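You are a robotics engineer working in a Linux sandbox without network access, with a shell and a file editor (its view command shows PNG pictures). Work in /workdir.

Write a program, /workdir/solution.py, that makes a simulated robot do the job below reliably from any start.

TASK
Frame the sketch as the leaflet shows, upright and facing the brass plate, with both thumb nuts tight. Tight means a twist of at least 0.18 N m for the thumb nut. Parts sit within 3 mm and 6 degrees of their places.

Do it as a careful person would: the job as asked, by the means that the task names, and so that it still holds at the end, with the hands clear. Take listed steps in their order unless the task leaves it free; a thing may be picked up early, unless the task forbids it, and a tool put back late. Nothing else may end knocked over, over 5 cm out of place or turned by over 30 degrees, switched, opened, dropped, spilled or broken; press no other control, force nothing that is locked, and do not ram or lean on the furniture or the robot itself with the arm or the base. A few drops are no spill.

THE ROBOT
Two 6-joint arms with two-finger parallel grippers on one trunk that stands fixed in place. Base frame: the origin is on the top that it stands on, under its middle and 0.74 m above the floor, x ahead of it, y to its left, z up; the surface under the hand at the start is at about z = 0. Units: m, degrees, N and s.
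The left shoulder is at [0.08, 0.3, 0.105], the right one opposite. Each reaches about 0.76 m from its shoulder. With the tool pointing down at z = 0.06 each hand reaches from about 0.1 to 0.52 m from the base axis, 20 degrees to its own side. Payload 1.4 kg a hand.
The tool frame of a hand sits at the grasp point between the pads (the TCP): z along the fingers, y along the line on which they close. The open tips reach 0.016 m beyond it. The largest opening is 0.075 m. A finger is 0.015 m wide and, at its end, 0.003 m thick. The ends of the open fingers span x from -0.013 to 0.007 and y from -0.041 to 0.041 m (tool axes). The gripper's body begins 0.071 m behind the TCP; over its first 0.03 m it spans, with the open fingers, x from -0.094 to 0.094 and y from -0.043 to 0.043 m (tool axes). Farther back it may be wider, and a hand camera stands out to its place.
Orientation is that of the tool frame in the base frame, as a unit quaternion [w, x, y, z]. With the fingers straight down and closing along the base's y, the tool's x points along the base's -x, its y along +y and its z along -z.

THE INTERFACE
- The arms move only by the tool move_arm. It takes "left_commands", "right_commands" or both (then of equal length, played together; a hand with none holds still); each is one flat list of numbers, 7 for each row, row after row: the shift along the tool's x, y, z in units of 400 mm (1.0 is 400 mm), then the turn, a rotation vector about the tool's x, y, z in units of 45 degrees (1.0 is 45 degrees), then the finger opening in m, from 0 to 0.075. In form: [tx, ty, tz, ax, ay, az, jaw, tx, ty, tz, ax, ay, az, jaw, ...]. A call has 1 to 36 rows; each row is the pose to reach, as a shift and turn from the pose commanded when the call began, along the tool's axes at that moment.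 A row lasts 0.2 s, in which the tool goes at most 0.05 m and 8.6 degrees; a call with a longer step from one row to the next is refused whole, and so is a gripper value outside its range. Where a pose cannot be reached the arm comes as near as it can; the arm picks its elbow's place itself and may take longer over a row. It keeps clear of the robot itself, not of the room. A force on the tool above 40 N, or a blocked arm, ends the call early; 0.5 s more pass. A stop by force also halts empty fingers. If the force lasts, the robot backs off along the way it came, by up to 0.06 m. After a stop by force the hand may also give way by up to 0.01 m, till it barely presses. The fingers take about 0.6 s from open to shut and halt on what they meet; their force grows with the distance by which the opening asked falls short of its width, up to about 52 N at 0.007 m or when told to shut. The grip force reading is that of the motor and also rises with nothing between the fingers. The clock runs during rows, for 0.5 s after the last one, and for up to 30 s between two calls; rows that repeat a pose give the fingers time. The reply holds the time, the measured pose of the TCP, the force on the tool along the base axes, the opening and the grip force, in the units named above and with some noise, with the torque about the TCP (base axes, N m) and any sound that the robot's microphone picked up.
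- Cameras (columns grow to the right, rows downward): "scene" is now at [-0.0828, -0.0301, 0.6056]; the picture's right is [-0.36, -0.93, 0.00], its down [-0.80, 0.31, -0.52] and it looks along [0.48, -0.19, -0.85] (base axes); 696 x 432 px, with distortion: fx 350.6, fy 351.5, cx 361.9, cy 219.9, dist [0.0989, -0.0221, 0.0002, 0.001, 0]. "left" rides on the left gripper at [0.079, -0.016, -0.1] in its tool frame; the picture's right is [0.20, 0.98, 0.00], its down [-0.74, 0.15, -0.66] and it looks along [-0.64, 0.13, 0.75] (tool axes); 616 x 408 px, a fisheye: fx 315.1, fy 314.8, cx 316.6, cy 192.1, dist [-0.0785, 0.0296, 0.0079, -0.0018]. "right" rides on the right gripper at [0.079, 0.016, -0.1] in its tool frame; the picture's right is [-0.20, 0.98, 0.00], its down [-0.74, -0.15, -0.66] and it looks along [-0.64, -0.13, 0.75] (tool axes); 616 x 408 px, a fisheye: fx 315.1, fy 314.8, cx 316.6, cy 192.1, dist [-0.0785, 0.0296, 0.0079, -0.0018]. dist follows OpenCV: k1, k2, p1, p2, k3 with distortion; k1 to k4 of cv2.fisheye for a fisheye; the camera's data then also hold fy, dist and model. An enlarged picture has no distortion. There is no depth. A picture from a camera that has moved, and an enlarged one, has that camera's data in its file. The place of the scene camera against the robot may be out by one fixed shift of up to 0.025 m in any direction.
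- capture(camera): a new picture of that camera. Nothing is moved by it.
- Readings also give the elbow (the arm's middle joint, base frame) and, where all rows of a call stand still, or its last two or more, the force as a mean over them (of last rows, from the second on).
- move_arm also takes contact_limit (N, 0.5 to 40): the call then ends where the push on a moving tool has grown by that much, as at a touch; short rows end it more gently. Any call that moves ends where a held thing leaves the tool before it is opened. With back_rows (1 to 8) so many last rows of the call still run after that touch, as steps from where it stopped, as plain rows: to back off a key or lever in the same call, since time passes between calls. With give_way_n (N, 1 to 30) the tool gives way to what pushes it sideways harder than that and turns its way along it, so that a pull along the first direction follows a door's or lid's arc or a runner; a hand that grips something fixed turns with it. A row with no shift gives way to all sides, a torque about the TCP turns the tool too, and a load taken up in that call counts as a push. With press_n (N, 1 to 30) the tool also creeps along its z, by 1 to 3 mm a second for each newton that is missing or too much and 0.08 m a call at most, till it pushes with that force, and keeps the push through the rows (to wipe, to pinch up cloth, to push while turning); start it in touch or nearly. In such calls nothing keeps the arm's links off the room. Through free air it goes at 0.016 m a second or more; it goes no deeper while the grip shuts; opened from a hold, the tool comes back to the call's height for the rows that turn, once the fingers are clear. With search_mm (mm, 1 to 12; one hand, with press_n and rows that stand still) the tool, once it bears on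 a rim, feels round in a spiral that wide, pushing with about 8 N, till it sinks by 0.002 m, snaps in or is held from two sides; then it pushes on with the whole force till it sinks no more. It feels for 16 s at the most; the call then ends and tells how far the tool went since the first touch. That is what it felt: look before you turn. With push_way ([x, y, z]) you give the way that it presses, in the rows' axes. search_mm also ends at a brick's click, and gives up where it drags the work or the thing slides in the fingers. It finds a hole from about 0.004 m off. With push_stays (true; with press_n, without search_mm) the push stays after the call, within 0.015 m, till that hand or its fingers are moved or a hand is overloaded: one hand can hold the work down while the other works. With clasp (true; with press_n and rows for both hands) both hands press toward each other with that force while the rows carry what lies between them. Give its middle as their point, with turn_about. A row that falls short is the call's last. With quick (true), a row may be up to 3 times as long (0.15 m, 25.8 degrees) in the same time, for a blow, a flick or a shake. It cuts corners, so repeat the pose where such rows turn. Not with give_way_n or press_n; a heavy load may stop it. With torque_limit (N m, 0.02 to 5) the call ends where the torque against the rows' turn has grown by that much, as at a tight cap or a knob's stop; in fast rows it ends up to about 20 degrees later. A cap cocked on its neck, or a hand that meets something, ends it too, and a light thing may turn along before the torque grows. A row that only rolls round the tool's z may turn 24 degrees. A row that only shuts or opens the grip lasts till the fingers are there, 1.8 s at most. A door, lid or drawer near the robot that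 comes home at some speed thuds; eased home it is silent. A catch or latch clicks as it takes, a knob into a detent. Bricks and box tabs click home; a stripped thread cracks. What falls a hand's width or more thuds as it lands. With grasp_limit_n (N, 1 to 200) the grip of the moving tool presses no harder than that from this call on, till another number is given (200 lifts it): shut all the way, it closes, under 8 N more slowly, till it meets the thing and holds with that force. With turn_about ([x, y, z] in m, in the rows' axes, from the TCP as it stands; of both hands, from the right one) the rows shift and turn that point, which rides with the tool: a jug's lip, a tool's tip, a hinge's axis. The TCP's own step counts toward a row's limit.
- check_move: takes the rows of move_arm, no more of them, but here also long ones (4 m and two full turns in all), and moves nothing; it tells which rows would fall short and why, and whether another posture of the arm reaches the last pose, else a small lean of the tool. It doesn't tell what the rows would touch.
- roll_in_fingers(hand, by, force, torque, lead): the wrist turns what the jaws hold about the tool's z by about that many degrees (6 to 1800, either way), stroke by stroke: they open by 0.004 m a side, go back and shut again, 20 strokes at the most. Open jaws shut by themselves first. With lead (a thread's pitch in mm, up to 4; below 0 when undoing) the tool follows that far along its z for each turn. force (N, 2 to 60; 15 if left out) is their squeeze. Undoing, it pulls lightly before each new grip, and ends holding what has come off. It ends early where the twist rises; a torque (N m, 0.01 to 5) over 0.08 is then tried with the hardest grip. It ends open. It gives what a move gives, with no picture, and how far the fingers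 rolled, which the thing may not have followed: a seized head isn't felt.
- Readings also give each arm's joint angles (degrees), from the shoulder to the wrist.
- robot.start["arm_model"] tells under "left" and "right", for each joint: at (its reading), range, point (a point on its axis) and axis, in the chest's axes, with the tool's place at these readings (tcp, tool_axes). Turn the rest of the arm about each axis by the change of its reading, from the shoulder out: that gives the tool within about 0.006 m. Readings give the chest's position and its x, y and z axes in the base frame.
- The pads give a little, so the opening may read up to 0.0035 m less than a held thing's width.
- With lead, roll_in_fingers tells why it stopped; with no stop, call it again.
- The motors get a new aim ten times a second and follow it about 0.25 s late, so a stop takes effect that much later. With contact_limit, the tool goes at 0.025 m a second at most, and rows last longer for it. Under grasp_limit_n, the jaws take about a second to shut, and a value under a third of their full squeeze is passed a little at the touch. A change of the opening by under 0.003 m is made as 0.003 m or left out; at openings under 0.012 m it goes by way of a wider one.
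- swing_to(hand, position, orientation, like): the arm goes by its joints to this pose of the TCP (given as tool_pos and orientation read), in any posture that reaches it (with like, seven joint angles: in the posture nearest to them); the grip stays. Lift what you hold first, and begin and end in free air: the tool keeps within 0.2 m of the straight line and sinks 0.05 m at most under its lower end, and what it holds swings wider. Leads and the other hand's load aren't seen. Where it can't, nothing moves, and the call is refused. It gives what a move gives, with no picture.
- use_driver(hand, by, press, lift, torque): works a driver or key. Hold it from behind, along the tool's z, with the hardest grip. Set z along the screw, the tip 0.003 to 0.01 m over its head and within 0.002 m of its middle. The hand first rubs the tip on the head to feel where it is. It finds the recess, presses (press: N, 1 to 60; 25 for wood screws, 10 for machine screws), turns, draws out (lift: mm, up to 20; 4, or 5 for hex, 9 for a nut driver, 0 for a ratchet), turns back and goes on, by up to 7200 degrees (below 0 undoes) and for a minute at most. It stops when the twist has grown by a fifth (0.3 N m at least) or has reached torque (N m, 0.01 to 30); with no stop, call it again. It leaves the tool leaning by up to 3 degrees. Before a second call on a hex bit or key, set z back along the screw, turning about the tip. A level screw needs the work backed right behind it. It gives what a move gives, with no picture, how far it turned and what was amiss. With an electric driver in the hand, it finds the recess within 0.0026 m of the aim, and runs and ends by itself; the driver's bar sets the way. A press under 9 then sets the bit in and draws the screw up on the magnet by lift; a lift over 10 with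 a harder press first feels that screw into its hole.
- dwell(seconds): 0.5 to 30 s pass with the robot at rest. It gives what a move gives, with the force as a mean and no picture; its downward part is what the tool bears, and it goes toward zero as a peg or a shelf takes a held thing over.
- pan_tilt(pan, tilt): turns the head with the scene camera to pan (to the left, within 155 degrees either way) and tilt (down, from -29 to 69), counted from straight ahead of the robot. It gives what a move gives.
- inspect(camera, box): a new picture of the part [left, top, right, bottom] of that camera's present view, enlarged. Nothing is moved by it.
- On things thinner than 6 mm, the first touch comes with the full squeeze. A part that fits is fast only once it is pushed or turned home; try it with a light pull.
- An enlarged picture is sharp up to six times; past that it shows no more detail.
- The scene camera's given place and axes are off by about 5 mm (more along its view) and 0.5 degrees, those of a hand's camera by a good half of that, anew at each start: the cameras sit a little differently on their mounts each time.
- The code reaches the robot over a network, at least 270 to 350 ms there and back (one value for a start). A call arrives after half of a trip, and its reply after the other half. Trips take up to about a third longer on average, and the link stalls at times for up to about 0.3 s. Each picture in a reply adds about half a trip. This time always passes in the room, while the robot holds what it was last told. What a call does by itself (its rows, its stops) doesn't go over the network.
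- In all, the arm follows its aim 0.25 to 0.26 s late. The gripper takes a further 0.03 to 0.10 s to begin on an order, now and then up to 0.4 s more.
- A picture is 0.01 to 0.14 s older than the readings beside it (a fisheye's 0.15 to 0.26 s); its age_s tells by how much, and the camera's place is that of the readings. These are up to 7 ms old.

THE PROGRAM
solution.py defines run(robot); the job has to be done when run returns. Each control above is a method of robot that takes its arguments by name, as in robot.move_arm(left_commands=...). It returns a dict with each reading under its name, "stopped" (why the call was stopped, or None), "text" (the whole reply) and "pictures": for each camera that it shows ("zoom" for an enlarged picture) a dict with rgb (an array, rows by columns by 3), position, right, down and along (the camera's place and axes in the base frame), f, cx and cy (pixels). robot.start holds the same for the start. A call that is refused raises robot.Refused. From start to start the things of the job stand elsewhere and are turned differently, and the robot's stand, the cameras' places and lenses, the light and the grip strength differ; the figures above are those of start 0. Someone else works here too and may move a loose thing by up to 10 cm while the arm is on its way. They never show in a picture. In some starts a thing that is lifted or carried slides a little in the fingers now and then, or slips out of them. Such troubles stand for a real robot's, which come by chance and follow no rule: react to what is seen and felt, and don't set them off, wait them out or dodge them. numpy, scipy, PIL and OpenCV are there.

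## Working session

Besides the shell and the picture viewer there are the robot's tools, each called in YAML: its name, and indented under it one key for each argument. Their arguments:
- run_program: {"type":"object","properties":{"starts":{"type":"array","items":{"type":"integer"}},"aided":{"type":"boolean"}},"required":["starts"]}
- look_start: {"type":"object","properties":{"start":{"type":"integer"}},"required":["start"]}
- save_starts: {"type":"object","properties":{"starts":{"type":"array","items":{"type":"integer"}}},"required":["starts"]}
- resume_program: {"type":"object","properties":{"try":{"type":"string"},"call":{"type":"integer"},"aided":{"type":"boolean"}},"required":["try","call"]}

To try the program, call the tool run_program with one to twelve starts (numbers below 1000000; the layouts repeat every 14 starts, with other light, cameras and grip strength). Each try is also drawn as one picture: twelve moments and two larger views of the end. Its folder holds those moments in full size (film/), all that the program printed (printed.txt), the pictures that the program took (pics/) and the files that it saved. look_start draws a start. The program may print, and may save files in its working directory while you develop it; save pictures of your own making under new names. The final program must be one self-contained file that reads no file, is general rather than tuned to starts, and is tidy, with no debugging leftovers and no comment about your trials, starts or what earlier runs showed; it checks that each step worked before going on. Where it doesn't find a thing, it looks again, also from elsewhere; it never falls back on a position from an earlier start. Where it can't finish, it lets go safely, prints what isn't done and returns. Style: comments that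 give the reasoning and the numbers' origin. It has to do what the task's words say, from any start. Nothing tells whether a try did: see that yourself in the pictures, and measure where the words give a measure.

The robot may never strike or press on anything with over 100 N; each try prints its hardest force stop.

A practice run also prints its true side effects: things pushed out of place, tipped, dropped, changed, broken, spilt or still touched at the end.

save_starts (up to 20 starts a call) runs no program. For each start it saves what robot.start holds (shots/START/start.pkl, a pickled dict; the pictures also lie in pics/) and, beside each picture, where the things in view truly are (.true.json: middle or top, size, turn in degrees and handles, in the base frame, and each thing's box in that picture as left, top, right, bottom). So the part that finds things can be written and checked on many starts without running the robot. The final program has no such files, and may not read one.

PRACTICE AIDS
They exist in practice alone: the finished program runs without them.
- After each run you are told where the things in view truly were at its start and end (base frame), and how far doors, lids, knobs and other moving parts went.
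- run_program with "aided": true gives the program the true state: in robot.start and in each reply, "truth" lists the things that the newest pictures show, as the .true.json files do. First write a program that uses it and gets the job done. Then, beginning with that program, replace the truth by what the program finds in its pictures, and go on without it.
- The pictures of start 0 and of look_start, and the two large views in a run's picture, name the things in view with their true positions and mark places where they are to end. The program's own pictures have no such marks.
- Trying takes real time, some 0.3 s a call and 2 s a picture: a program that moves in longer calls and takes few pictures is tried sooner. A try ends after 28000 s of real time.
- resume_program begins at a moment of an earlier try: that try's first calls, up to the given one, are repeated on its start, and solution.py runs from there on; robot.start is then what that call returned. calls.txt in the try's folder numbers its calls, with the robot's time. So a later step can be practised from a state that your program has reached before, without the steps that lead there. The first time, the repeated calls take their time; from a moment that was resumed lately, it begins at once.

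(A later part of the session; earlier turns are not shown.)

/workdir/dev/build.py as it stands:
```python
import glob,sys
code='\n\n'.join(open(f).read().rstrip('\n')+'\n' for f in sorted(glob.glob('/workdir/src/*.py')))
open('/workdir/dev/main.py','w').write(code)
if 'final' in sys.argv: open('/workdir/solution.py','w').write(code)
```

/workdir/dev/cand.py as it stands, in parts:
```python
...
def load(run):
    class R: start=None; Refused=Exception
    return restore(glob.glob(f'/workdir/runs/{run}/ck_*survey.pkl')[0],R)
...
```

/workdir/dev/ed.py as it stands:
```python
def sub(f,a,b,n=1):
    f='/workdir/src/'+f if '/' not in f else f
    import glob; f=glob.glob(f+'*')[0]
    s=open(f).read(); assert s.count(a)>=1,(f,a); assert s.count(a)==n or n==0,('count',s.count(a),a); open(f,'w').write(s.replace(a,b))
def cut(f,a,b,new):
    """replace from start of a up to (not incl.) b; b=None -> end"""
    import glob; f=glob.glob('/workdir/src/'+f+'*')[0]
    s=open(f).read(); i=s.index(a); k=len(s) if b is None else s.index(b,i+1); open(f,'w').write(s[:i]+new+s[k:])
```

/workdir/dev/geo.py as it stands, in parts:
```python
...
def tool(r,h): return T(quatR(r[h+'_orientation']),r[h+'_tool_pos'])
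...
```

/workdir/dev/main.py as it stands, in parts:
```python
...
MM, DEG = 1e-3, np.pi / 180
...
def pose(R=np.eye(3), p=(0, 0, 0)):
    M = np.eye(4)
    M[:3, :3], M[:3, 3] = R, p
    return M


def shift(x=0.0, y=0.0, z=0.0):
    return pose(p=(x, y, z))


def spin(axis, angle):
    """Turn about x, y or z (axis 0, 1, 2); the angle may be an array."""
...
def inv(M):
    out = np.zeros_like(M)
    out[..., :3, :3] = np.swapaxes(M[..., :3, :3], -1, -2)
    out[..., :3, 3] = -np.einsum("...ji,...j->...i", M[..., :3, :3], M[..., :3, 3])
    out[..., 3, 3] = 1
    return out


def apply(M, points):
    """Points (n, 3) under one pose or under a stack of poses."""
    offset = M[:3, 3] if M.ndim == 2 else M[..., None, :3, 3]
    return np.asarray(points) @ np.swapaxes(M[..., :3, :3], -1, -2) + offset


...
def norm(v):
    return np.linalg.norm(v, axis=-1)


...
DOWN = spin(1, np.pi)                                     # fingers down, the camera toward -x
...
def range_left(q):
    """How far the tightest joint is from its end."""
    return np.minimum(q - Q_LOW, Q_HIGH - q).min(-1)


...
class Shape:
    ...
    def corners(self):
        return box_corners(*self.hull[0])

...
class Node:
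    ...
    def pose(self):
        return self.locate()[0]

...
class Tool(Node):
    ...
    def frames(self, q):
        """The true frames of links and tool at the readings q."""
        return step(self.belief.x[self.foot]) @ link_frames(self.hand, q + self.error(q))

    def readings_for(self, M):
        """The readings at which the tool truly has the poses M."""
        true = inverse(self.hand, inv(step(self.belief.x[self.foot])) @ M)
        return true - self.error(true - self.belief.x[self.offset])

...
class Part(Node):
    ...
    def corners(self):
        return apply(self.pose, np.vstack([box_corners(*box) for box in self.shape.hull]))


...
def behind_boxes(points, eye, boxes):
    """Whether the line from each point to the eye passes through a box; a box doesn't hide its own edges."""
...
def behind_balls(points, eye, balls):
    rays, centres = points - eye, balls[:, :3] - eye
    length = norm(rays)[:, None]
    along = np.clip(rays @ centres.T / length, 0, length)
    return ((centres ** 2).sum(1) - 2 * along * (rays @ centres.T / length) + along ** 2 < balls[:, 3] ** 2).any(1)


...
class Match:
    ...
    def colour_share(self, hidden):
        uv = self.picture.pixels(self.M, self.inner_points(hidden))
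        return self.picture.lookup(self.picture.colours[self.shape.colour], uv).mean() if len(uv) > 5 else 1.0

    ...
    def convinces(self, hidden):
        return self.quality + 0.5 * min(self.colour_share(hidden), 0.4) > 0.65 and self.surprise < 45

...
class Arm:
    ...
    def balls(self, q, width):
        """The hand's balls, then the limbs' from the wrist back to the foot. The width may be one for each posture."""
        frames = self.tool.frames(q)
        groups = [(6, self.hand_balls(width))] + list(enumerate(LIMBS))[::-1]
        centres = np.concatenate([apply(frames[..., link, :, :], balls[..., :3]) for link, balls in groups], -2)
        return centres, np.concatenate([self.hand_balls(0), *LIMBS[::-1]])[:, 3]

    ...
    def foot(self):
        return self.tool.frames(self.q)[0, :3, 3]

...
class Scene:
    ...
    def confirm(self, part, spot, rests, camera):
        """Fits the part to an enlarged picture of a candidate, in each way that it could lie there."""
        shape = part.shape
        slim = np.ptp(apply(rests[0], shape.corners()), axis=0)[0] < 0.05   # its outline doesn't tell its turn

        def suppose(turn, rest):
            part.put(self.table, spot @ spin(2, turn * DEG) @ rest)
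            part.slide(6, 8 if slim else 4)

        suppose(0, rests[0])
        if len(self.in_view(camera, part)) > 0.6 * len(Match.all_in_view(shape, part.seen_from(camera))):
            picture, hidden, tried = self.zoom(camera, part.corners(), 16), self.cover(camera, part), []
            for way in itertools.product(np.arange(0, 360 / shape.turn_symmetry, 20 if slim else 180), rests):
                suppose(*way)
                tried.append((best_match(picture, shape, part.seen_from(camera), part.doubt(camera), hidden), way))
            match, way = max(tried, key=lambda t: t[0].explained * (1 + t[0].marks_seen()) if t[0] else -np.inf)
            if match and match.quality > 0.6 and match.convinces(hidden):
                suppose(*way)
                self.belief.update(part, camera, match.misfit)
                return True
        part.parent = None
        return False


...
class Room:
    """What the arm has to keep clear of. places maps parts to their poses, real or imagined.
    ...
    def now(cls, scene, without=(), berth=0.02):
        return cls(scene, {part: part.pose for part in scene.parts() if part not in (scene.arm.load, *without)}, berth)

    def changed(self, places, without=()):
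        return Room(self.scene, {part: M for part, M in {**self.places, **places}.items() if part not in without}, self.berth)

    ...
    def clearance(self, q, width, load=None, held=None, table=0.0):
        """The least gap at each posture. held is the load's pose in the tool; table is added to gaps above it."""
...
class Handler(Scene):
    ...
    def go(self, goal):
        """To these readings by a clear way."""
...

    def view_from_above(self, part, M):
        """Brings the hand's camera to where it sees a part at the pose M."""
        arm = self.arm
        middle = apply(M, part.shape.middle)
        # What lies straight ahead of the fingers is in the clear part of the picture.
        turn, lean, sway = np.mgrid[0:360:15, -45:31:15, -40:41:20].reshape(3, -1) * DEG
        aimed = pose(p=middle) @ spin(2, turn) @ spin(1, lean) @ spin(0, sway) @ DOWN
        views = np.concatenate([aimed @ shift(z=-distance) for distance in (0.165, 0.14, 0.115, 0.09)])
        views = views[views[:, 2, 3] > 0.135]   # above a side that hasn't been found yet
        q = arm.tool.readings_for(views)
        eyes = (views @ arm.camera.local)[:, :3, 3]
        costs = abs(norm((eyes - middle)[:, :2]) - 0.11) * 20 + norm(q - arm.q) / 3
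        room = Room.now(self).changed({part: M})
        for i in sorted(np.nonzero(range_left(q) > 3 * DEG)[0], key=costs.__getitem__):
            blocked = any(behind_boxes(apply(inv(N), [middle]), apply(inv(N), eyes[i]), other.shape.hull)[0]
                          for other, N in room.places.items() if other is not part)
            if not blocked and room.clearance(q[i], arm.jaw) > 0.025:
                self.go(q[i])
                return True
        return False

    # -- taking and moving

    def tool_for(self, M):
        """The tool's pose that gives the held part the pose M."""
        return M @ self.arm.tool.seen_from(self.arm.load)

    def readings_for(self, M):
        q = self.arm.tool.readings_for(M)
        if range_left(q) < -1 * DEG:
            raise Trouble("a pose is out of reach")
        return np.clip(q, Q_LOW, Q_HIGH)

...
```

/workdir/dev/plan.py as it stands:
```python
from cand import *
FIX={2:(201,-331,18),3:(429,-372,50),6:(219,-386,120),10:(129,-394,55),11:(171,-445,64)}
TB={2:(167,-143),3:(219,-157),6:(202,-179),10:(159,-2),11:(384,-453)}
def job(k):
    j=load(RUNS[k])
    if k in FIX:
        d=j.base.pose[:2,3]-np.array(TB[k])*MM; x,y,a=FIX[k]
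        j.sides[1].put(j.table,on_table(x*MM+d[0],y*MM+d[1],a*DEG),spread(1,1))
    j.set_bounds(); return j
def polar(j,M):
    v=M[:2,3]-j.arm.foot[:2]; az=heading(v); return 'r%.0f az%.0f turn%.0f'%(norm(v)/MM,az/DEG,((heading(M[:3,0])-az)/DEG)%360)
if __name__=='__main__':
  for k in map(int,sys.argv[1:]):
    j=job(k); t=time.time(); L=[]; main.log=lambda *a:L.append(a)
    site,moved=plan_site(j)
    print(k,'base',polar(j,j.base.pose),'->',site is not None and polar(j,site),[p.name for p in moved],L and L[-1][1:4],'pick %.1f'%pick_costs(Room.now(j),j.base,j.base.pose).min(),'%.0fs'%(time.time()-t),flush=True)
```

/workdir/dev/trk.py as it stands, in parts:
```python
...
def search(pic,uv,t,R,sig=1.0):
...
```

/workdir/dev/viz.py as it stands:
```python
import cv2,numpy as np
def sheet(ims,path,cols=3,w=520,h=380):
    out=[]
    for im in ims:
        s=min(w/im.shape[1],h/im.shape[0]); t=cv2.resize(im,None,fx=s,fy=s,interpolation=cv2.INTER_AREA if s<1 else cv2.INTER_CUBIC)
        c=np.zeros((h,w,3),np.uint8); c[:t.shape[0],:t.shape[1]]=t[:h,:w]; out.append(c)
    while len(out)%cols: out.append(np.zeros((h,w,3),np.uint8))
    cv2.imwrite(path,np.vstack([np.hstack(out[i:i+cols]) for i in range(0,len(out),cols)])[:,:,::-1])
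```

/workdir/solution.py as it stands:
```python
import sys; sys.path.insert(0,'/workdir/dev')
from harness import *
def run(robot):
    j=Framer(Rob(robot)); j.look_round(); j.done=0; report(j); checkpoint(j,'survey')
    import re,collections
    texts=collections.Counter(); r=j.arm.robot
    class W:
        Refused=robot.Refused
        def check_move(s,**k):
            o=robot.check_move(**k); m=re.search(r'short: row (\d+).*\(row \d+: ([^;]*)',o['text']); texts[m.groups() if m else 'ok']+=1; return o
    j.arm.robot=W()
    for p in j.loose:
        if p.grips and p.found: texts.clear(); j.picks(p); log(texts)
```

```bash
cd /workdir; for k in 5 10 4; do grep -E "asked|Counter|MISSING|refused|   at " runs/034_start$k/log.txt | cut -c1-250; done
```

```text
[33 45s]    at base [ 212.9 -278.7   10.1] yaw 176.2 up [-0. -0.  1.]
[33 45s]    at rack [ 314.6 -118.4   12. ] yaw -81.0 up [-0.  0.  1.]
[33 45s]    at top rail [234.4  59.7   7. ] yaw 2.9 up [-0. -0.  1.]
[33 45s]    at side [ 189.9 -106.1   51. ] yaw 34.2 up [-0.  0.  1.]
[33 45s]    at side [ 301.5 -483.6   51. ] yaw 133.6 up [-0. -0.  1.]
[33 45s]    at thumb nut [ 392.2 -367.2    9. ] yaw 45.7 up [0. 0. 1.]
[33 45s]    MISSING thumb nut
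[33 45s]    at sketch [ 356.6 -111.7   52.9] yaw -81.0 up [-0.   -0.05  1.  ]
[33 45s]    at mount [ 317.1 -118.    52.9] yaw -81.0 up [-0.   -0.05  1.  ]
[33 45s]    at pane [ 277.6 -124.3   52.9] yaw -81.0 up [-0.   -0.05  1.  ]
[33 45s] asked base 0 0 0.9128106849320595
[33 45s] Counter()
[33 47s] asked top rail 14 14 0.9330269368316252
[33 47s] Counter({'ok': 14})
[33 48s] asked side 6 5 0.028188901769719724
[33 48s] Counter({'ok': 5, ('24', "the arm would meet the robot's body"): 1})
[33 48s] asked side 2 2 0.019768527988913022
[33 48s] Counter({'ok': 2})
[33 48s] asked thumb nut 0 0 1.6173442782530543
[33 48s] Counter()
[24 37s]    at base [162.3   3.5  10. ] yaw -67.8 up [-0. -0.  1.]
[24 37s]    at rack [ 371.2 -244.    12. ] yaw -85.0 up [0. 0. 1.]
[24 37s]    at top rail [296.3 -33.8   7. ] yaw 82.3 up [-0. -0.  1.]
[24 37s]    at side [ 183.6 -453.1   51. ] yaw -10.0 up [0. 0. 1.]
[24 37s]    at side [ 520.4 -401.2   12. ] yaw 76.5 up [ 1. -0. -0.]
[24 37s]    at thumb nut [ 284.  -410.8    9. ] yaw 41.2 up [-0. -0.  1.]
[24 37s]    at thumb nut [ 259.8 -278.2    9. ] yaw 42.4 up [-0.  0.  1.]
[24 37s]    at sketch [ 413.6 -240.3   52.9] yaw -85.0 up [ 0.   -0.05  1.  ]
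[24 37s]    at mount [ 373.7 -243.8   52.9] yaw -85.0 up [ 0.   -0.05  1.  ]
[24 37s]    at pane [ 333.9 -247.3   52.9] yaw -85.0 up [ 0.   -0.05  1.  ]
[24 37s] asked base 0 0 0.7631042658251034
[24 37s] Counter()
[24 39s] asked top rail 8 0 0.8855277527696243
[24 39s] Counter({('11', 'joint 6 at its end (1 is at the shoulder)'): 8})
[24 42s] asked side 18 14 0.1402714221903789
[24 42s] Counter({'ok': 14, ('22', "the arm would meet the robot's body"): 2, ('21', "the arm would meet the robot's body"): 1, ('23', "the arm would meet the robot's body"): 1})
[24 42s] asked side 0 0 inf
[24 42s] Counter()
[24 42s] asked thumb nut 0 0 0.8388927976406247
[24 42s] Counter()
[24 44s] asked thumb nut 6 3 0.8989258153522879
[24 44s] Counter({'ok': 3, ('14', "the arm would meet the robot's body"): 1, ('17', "the arm would meet the robot's body"): 1, ('8', 'joint 6 at its end (1 is at the shoulder)'): 1})
[23 35s]    at base [ 194.6 -208.9   10. ] yaw -90.9 up [-0. -0.  1.]
[23 35s]    at rack [ 325.1 -337.2   12. ] yaw -88.8 up [0. 0. 1.]
[23 35s]    at top rail [319.5 -17.6   7. ] yaw 114.7 up [ 0. -0.  1.]
[23 35s]    at side [   2.3 -397.4   51. ] yaw -155.1 up [0. 0. 1.]
[23 35s]    at side [ 420.3 -212.6   51. ] yaw -141.2 up [-0.  0.  1.]
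[23 35s]    at thumb nut [ 280.8 -482.2    9. ] yaw 35.9 up [-0. -0.  1.]
[23 35s]    at thumb nut [ 170.8 -389.4    9. ] yaw 44.6 up [-0. -0.  1.]
[23 35s]    at sketch [ 367.6 -336.3   52.9] yaw -88.8 up [ 0.   -0.05  1.  ]
[23 35s]    at mount [ 327.6 -337.1   52.9] yaw -88.8 up [ 0.   -0.05  1.  ]
[23 35s]    at pane [ 287.6 -338.    52.9] yaw -88.8 up [ 0.   -0.05  1.  ]
[23 35s] asked base 1 1 0.7887624798449119
[23 35s] Counter({'ok': 1})
[23 36s] asked top rail 6 6 0.9297045386301668
[23 36s] Counter({'ok': 6})
[23 39s] asked side 15 15 1.815458423121524
[23 39s] Counter({'ok': 15})
[23 39s] asked side 0 0 0.050153667573381924
[23 39s] Counter()
[23 39s] asked thumb nut 0 0 0.850298500973768
[23 39s] Counter()
[23 45s] asked thumb nut 33 28 0.8982822169670397
[23 45s] Counter({'ok': 28, ('8', "the arm would meet the robot's body"): 1, ('10', "the arm would meet the robot's body"): 1, ('21', "the arm would meet the robot's body"): 1, ('24', "the arm would meet the robot's body"): 1, ('13', "the arm would m
```

```bash
cd /workdir; grep -E "confirm" runs/034_start5/log.txt runs/034_start10/log.txt | cut -c1-200; ls runs/034_start5/pics/*.png | tr '\n' ' ' | sed 's#runs/034_start5/pics/##g'; cat dev/cand.py | head -30; python - <<'E'
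import cv2,glob,numpy as np,sys
sys.path.insert(0,'/workdir/dev')
from viz import sheet
fs=[f for f in sorted(glob.glob('/workdir/runs/034_start5/pics/*.png')) if 'zoom' not in f][:8]+[f for f in sorted(glob.glob('/workdir/runs/034_start10/pics/*.png')) if 'zoom' not in f][:8]
sheet([cv2.imread(f)[:,:,::-1].copy() for f in fs],'/tmp/a.png',4,500,330)
E
```

```text
runs/034_start5/log.txt:[5 4s]   confirm scene base True [ 208. -276.    0.] [  0.   0. 174.] rests 1 e709/q0.88/s4/c0.88 e518/q0.76/s4/c0.86
runs/034_start5/log.txt:[6 5s]   confirm scene top rail True [232.  60.   0.] [0. 0. 0.] rests 1 e385/q0.71/s1/c1.00
runs/034_start5/log.txt:[17 18s]   confirm scene rack True [ 316. -120.    0.] [ 0.  0. 96.] rests 1 e1052/q0.75/s1/c0.29
runs/034_start5/log.txt:[18 22s]   confirm scene side True [ 188. -104.    0.] [0. 0. 0.] rests 1 e958/q0.89/s3/c1.00 e956/q0.88/s13/c1.00 e954/q0.89/s6/c1.00 e409/q0.74/s5/c0.97
runs/034_start5/log.txt:[18 23s]   confirm scene side False [ 300. -484.    0.] [0. 0. 0.] rests 1 
runs/034_start5/log.txt:[19 25s]   confirm scene thumb nut True [ 392. -368.    0.] [ 0.  0. 45.] rests 1 e129/q0.83/s0/c1.00
runs/034_start5/log.txt:[19 26s]   confirm scene thumb nut False [  92. -380.    0.] [ 0.  0. 45.] rests 1 
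runs/034_start5/log.txt:[19 26s]   confirm scene side False [ 300. -484.    0.] [0. 0. 0.] rests 1 
runs/034_start5/log.txt:[21 32s]   confirm right side True [ 300. -484.    0.] [0. 0. 0.] rests 1 e967/q0.90/s1/c1.00 e936/q0.90/s5/c1.00 e702/q0.74/s1/c1.00 e589/q0.72/s4/c1.00
runs/034_start5/log.txt:[21 32s]   confirm scene thumb nut False [  92. -376.    0.] [ 0.  0. 45.] rests 1 
runs/034_start5/log.txt:[33 44s]   confirm scene thumb nut False [  92. -380.    0.] [ 0.  0. 45.] rests 1 
runs/034_start5/log.txt:[33 45s]   confirm scene thumb nut False [  92. -380.    0.] [ 0.  0. 45.] rests 1 
runs/034_start10/log.txt:[5 4s]   confirm scene base True [160.   4.   0.] [  0.   0. 114.] rests 1 e996/q0.92/s1/c0.95 e787/q0.81/s1/c0.87
runs/034_start10/log.txt:[6 5s]   confirm scene top rail True [296. -32.   0.] [ 0.  0. 84.] rests 1 e590/q0.85/s1/c0.89
runs/034_start10/log.txt:[17 18s]   confirm scene rack True [ 372. -244.    0.] [ 0.  0. 90.] rests 1 e1051/q0.76/s2/c0.31
runs/034_start10/log.txt:[17 18s]   confirm scene side False [ 136. -388.    0.] [ 0.  0. 90.] rests 1 
runs/034_start10/log.txt:[17 19s]   confirm scene side False [ 136. -388.    0.] [ 0.  0. 90.] rests 1 
runs/034_start10/log.txt:[17 19s]   confirm scene thumb nut False [ 284. -408.    0.] [ 0.  0. 45.] rests 1 
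runs/034_start10/log.txt:[17 19s]   confirm scene thumb nut False [ 284. -408.    0.] [ 0.  0. 45.] rests 1 
runs/034_start10/log.txt:[17 20s]   confirm scene side False [ 136. -388.    0.] [ 0.  0. 90.] rests 1 
runs/034_start10/log.txt:[17 20s]   confirm scene side False [ 184. -448.    0.] [0. 0. 0.] rests 1 
runs/034_start10/log.txt:[19 27s]   confirm right side True [ 184. -448.    0.] [0. 0. 0.] rests 1 e1848/q0.92/s4/c1.00 e1825/q0.92/s5/c1.00 e735/q0.72/s4/c0.96 e711/q0.71/s4/c0.96
runs/034_start10/log.txt:[19 27s]   confirm scene side False [ 136. -388.    0.] [0. 0. 0.] rests 1 
runs/034_start10/log.txt:[19 27s]   confirm scene side False [ 152. -408.    0.] [  0.   0. 126.] rests 3 
runs/034_start10/log.txt:[19 27s]   confirm scene side False [ 120. -364.    0.] [  0.   0. 126.] rests 3 
runs/034_start10/log.txt:[20 30s]   confirm scene side False [ 520. -404.    0.] [ 0.  0. 84.] rests 3 e18/q0.42/s4/c0.78 e10/q0.41/s6/c0.72 e4/q0.40/s6/c0.71 e-130/q0.34/s3/c0.81
runs/034_start10/log.txt:[22 34s]   confirm right side True [ 520. -404.    0.] [ 0.  0. 84.] rests 3 e675/q0.77/s9/c0.59 e662/q0.77/s9/c0.51 e489/q0.66/s4/c0.61 e233/q0.45/s10/c0.70
runs/034_start10/log.txt:[23 36s]   confirm scene thumb nut True [ 284. -412.    0.] [ 0.  0. 45.] rests 1 e133/q0.88/s0/c1.00
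runs/034_start10/log.txt:[24 37s]   confirm scene thumb nut True [ 260. -280.    0.] [ 0.  0. 45.] rests 1 e120/q0.83/s0/c1.00
000_left.png 000_right.png 000_scene.png 001_scene.png 005_scene.png 006_zoom.png 007_zoom.png 008_right.png 011_right.png 013_right.png 016_right.png 018_scene.png 019_right.png 020_zoom.png 021_zoom.png 022_zoom.png 025_zoom.png 028_scene.png 029_right.png 031_right.png 034_right.png 036_right.png 039_scene.png 040_right.png import sys,glob,json,pickle; sys.path.insert(0,'/workdir/dev')
from harness import *
main.log=lambda *a:None
RUNS={k:(f'028_start{k}' if k in(0,4,5,8) else f'029_start{k}') for k in range(14)}
def load(run):
    class R: start=None; Refused=Exception
    return restore(glob.glob(f'/workdir/runs/{run}/ck_*survey.pkl')[0],R)
def overviews(j,run):
    files=[f for f in sorted(glob.glob(f'/workdir/runs/{run}/pics/*.png')) if 'zoom' not in f and '/00' not in f[-16:-8].replace('/005','').replace('/006','').replace('/007','').replace('/008','').replace('/009','').replace('/004','')]
    rows=[]
    for f in files:
        d=json.load(open(f[:-4]+'.json')); d['rgb']=cv2.imread(f)[:,:,::-1].copy(); rows.append((f,d))
    rows=rows[:7]; pics=[]; q0=j.arm.tool.q
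    for i,(f,d) in enumerate(rows):
        r=d if 'right' in f else rows[i+1][1]
        j.arm.tool.q=inverse('right',given_pose(r)@inv(j.arm.camera.local))
        cam=j.arm.camera if 'right' in f else j.head
        j.snap=lambda c:Picture(d,c); j.measure=lambda *a:None
        pics.append(j.overview(cam))
    j.arm.tool.q=q0
    return pics
TRUE={0:[(163,-452),(151,-144)],1:[(225,-462),(159,-190)],2:[(201,-331),(370,-305)],3:[(429,-372),(234,-317)],4:[(420,-217),(5,-401)],5:[(217,-112),(330,-490)],6:[(219,-386),(282,-356)],7:[(241,-263),(420,-328)],8:[(423,-243),(364,-300)],9:[(227,-316),(405,-376)],10:[(129,-394),(179,-459)],11:[(249,-407),(171,-445)],12:[(221,-51),(108,-141)],13:[(329,-316),(389,-367)]}
if __name__=='__main__':
  for k in map(int,sys.argv[1:]):
    j=load(RUNS[k]); pics=overviews(j,RUNS[k])
    for p in j.sides: p.parent=None
    c=j.candidates(j.sides[0],pics)
    print(k,' '.join('%s%s%.2f(%d,%d)'%('*' if norm(np.array(TRUE[k])-s[:2,3]/MM).min()<45 else '', 'S' if len(r)==1 else 'L',sc,*(s[:2,3]/MM)) for sc,s,r in c[:9]))
```

View /tmp/a.png

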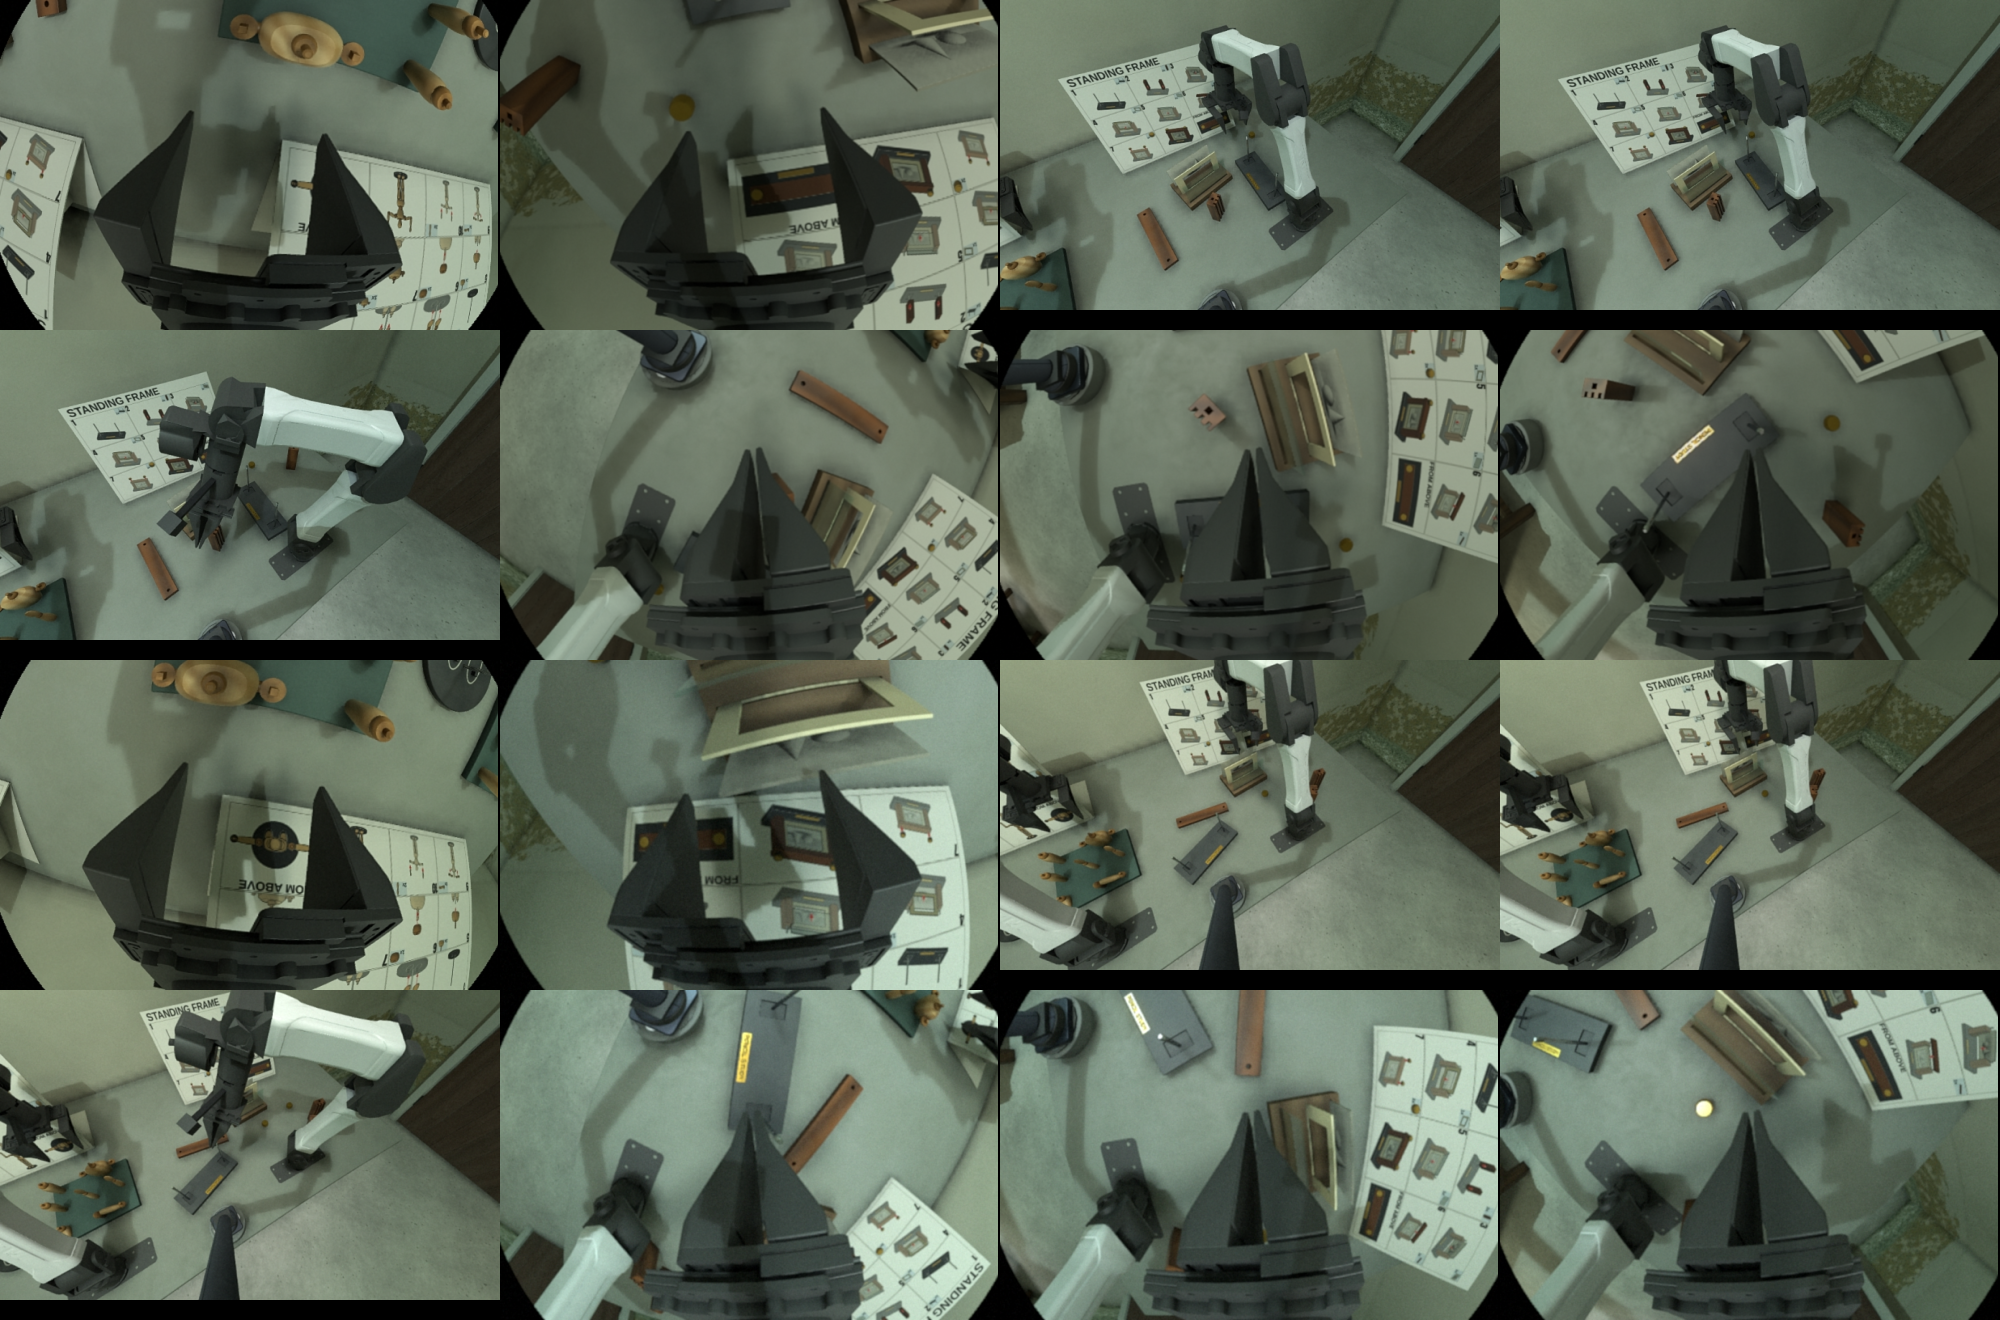

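```bash
cd /workdir; cat runs/02[89]_*/log.txt runs/03*/log.txt | grep "confirm .* True" | sed -E 's/top rail/rail/; s/thumb nut/nut/' | python -c "
import sys,re,collections
d=collections.defaultdict(list)
for l in sys.stdin:
    m=re.search(r'confirm (\w+) (\w+) True \[ *(-?\d+).*rests (\d) e(-?\d+)/q([\d.]+)/s(\d+)/c([\d.]+)',l)
    if m: d[m[1],m[2],m[4]].append((float(m[8]),float(m[6]),int(m[3])))
for k,v in sorted(d.items()): print(k,len(v),sorted(v)[:7],'minq',min(x[1] for x in v),'maxx',max(x[2] for x in v))
"; cat shots/*/pics/*scene.true.json 2>/dev/null | head -c 300; python - <<'E'
import glob,json
L=[]
for k in range(14):
    for f in glob.glob(f'/workdir/shots/{k}/pics/*.true.json'):
        d=json.load(open(f)); 
        for t in (d if isinstance(d,list) else d.get('things',[])):
            if 'framing' in str(t.get('name','')): L.append((k,t.get('middle'),t.get('size'),t.get('turn',t.get('turned')))); break
        else: continue
        break
for l in L: print(l)
E
```

```text
('right', 'nut', '1') 3 [(1.0, 0.8, 292), (1.0, 0.82, 176), (1.0, 0.85, 280)] minq 0.8 maxx 292
('right', 'side', '1') 5 [(0.99, 0.85, 232), (1.0, 0.81, 168), (1.0, 0.9, 300), (1.0, 0.92, 184), (1.0, 0.95, 188)] minq 0.81 maxx 300
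('right', 'side', '3') 1 [(0.59, 0.77, 520)] minq 0.77 maxx 520
('scene', 'base', '1') 7 [(0.72, 0.93, 196), (0.88, 0.88, 208), (0.93, 0.87, 172), (0.93, 0.89, 256), (0.93, 0.9, 244), (0.95, 0.92, 160), (1.0, 0.89, 148)] minq 0.87 maxx 256
('scene', 'nut', '1') 10 [(1.0, 0.77, 176), (1.0, 0.8, 236), (1.0, 0.8, 436), (1.0, 0.83, 260), (1.0, 0.83, 360), (1.0, 0.83, 392), (1.0, 0.84, 320)] minq 0.77 maxx 436
('scene', 'rack', '1') 8 [(0.27, 0.8, 372), (0.29, 0.75, 316), (0.29, 0.8, 368), (0.31, 0.73, 356), (0.31, 0.76, 372), (0.32, 0.95, 356), (0.39, 0.75, 372)] minq 0.73 maxx 372
('scene', 'rail', '1') 7 [(0.85, 0.83, 320), (0.89, 0.85, 296), (1.0, 0.71, 232), (1.0, 0.91, 252), (1.0, 0.93, 276), (1.0, 0.95, 176), (1.0, 0.96, 260)] minq 0.71 maxx 320
('scene', 'side', '1') 7 [(1.0, 0.87, 164), (1.0, 0.88, 420), (1.0, 0.89, 188), (1.0, 0.9, 420), (1.0, 0.91, 0), (1.0, 0.94, 356), (1.0, 0.94, 360)] minq 0.87 maxx 420
('scene', 'side', '3') 2 [(0.99, 0.91, 148), (0.99, 0.91, 148)] minq 0.91 maxx 148
{"time_s": 0.0, "things": [{"name": "frame base", "centre": [0.248, -0.14, 0.073], "size": [0.21, 0.08, 0.145], "yaw": -89.0, "tilt": 0, "foot_top_z": [0.0, 0.145], "box": [297, 177, 410, 269]}, {"name": "frame side", "centre": [0.163, -0.452, 0.051], "size": [0.024, 0.036, 0.102], "yaw": -73.0, "ti(4, None, [0.42, 0.193, 0.265], None)
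(6, None, [0.42, 0.193, 0.265], None)
(8, None, [0.42, 0.193, 0.265], None)
(13, None, [0.42, 0.193, 0.265], None)
```

```bash
cd /workdir; python - <<'E'
import sys; sys.path.insert(0,'dev')
from ed import *
sub('60','''            if match and match.quality > 0.6 and match.convinces(hidden):
''','''            # The leaflet has drawings that fit a small part's edges, but not its colour all over.
            if match and match.quality > 0.6 and match.convinces(hidden) and match.colour_share(hidden) > 0.8 * small:
''')
sub('60','''        slim = np.ptp(apply(rests[0], shape.corners()), axis=0)[0] < 0.05   # its outline doesn't tell its turn
''','''        small = shape.size[0] < 0.05
        slim = np.ptp(apply(rests[0], shape.corners()), axis=0)[0] < 0.05   # its outline doesn't tell its turn
''')
cut('80','    def view_from_above','    # -- taking and moving','''    def view_from_above(self, part, M):
        """Brings the hand's camera to where it sees a part at the pose M."""
        arm = self.arm
        middle = apply(M, part.shape.middle)
        # What lies ahead of the fingers, or to a side of that, is in the clear part of the picture.
        turn, lean, sway = np.mgrid[0:360:15, -45:31:15, -40:41:20].reshape(3, -1) * DEG
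        aimed = pose(p=middle) @ spin(2, turn) @ spin(1, lean) @ spin(0, sway) @ DOWN
        offsets = np.array(list(itertools.product([0], (0, -0.07, 0.07), (-0.09, -0.115, -0.14, -0.165, -0.2))))
        views = np.concatenate([aimed @ shift(*offset) for offset in offsets])
        q, eyes = arm.tool.readings_for(views), (views @ arm.camera.local)[:, :3, 3]
        costs = abs(norm((eyes - middle)[:, :2]) - 0.11) * 20 + norm(q - arm.q) / 3 + np.repeat(abs(offsets[:, 1]), len(aimed)) * 10
        high = views[:, 2, 3] > 0.135   # above a side that hasn't been found yet
        room = Room.now(self, berth=0.005).changed({part: M})
        for i in sorted(np.nonzero(high & (range_left(q) > 3 * DEG))[0], key=costs.__getitem__):
            blocked = any(behind_boxes(apply(inv(N), [middle]), apply(inv(N), eyes[i]), other.shape.hull)[0]
                          for other, N in room.places.items() if other is not part)
            limbs = np.c_[arm.balls(q[i], arm.jaw)][-8:]
            if not blocked and not behind_balls(middle[None], eyes[i], limbs)[0] and room.clearance(q[i], arm.jaw) > 0.025:
                self.go(q[i])
                return True
        return False

''')
E
python dev/build.py; python - <<'E'
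import sys; sys.path.insert(0,'/workdir/dev')
from plan import *
for k,i in((5,'nuts'),(10,'sides'),(4,'sides'),(7,'nuts')):
    j=job(k); p=min(getattr(j,i),key=lambda p:norm(p.pose[:2,3]-j.arm.foot[:2])); t=time.time()
    j.go=lambda q:print(k,q/DEG,polar(j,j.arm.tool.frames(q)[6]),j.arm.tool.frames(q)[6][2,3],Room.now(j,berth=0).clearance(q,.004))
    print(j.view_from_above(p,p.pose),time.time()-t)
E
```

```text
5 [-62.79 -18.81 115.23  84.96   1.93  70.48] r174 az-50 turn95 0.14901125571978027 0.06002060406064836
True 0.0349881649017334
10 [-61.77 -16.17 114.55  82.84  -0.38  74.39] r191 az-50 turn95 0.14100556174146334 0.023014749871931778
True 0.03240513801574707
4 [-130.27  -18.42  116.23   82.41    0.94   80.71] r186 az-118 turn88 0.1409846767101008 0.05031260085261191
True 0.031980037689208984
7 [-73.94 -20.29 115.38  83.45   1.53 108.22] r194 az-62 turn62 0.1490093128464585 0.057117204625690816
True 0.029996395111083984
```

```bash
cd /workdir; ls; wc -l src/*.py; cat solution.py; ls runs | tail -8
```

```text
dev
pics
runs
shots
solution.py
src
start0
    11 src/00_head.py
   151 src/10_geometry.py
   187 src/20_shapes.py
   170 src/30_belief.py
   270 src/40_pictures.py
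   204 src/50_arm.py
   218 src/60_scene.py
   276 src/70_plans.py
   315 src/80_handling.py
   298 src/90_job.py
  2100 total
import sys; sys.path.insert(0,'/workdir/dev')
from harness import *
def run(robot):
    j=Framer(Rob(robot)); j.look_round(); j.done=0; report(j); checkpoint(j,'survey')
    import re,collections
    texts=collections.Counter(); r=j.arm.robot
    class W:
        Refused=robot.Refused
        def check_move(s,**k):
            o=robot.check_move(**k); m=re.search(r'short: row (\d+).*\(row \d+: ([^;]*)',o['text']); texts[m.groups() if m else 'ok']+=1; return o
    j.arm.robot=W()
    for p in j.loose:
        if p.grips and p.found: texts.clear(); j.picks(p); log(texts)
030_start2
030_start8
031_start0
032_start0
033_start2
034_start10
034_start4
034_start5
```

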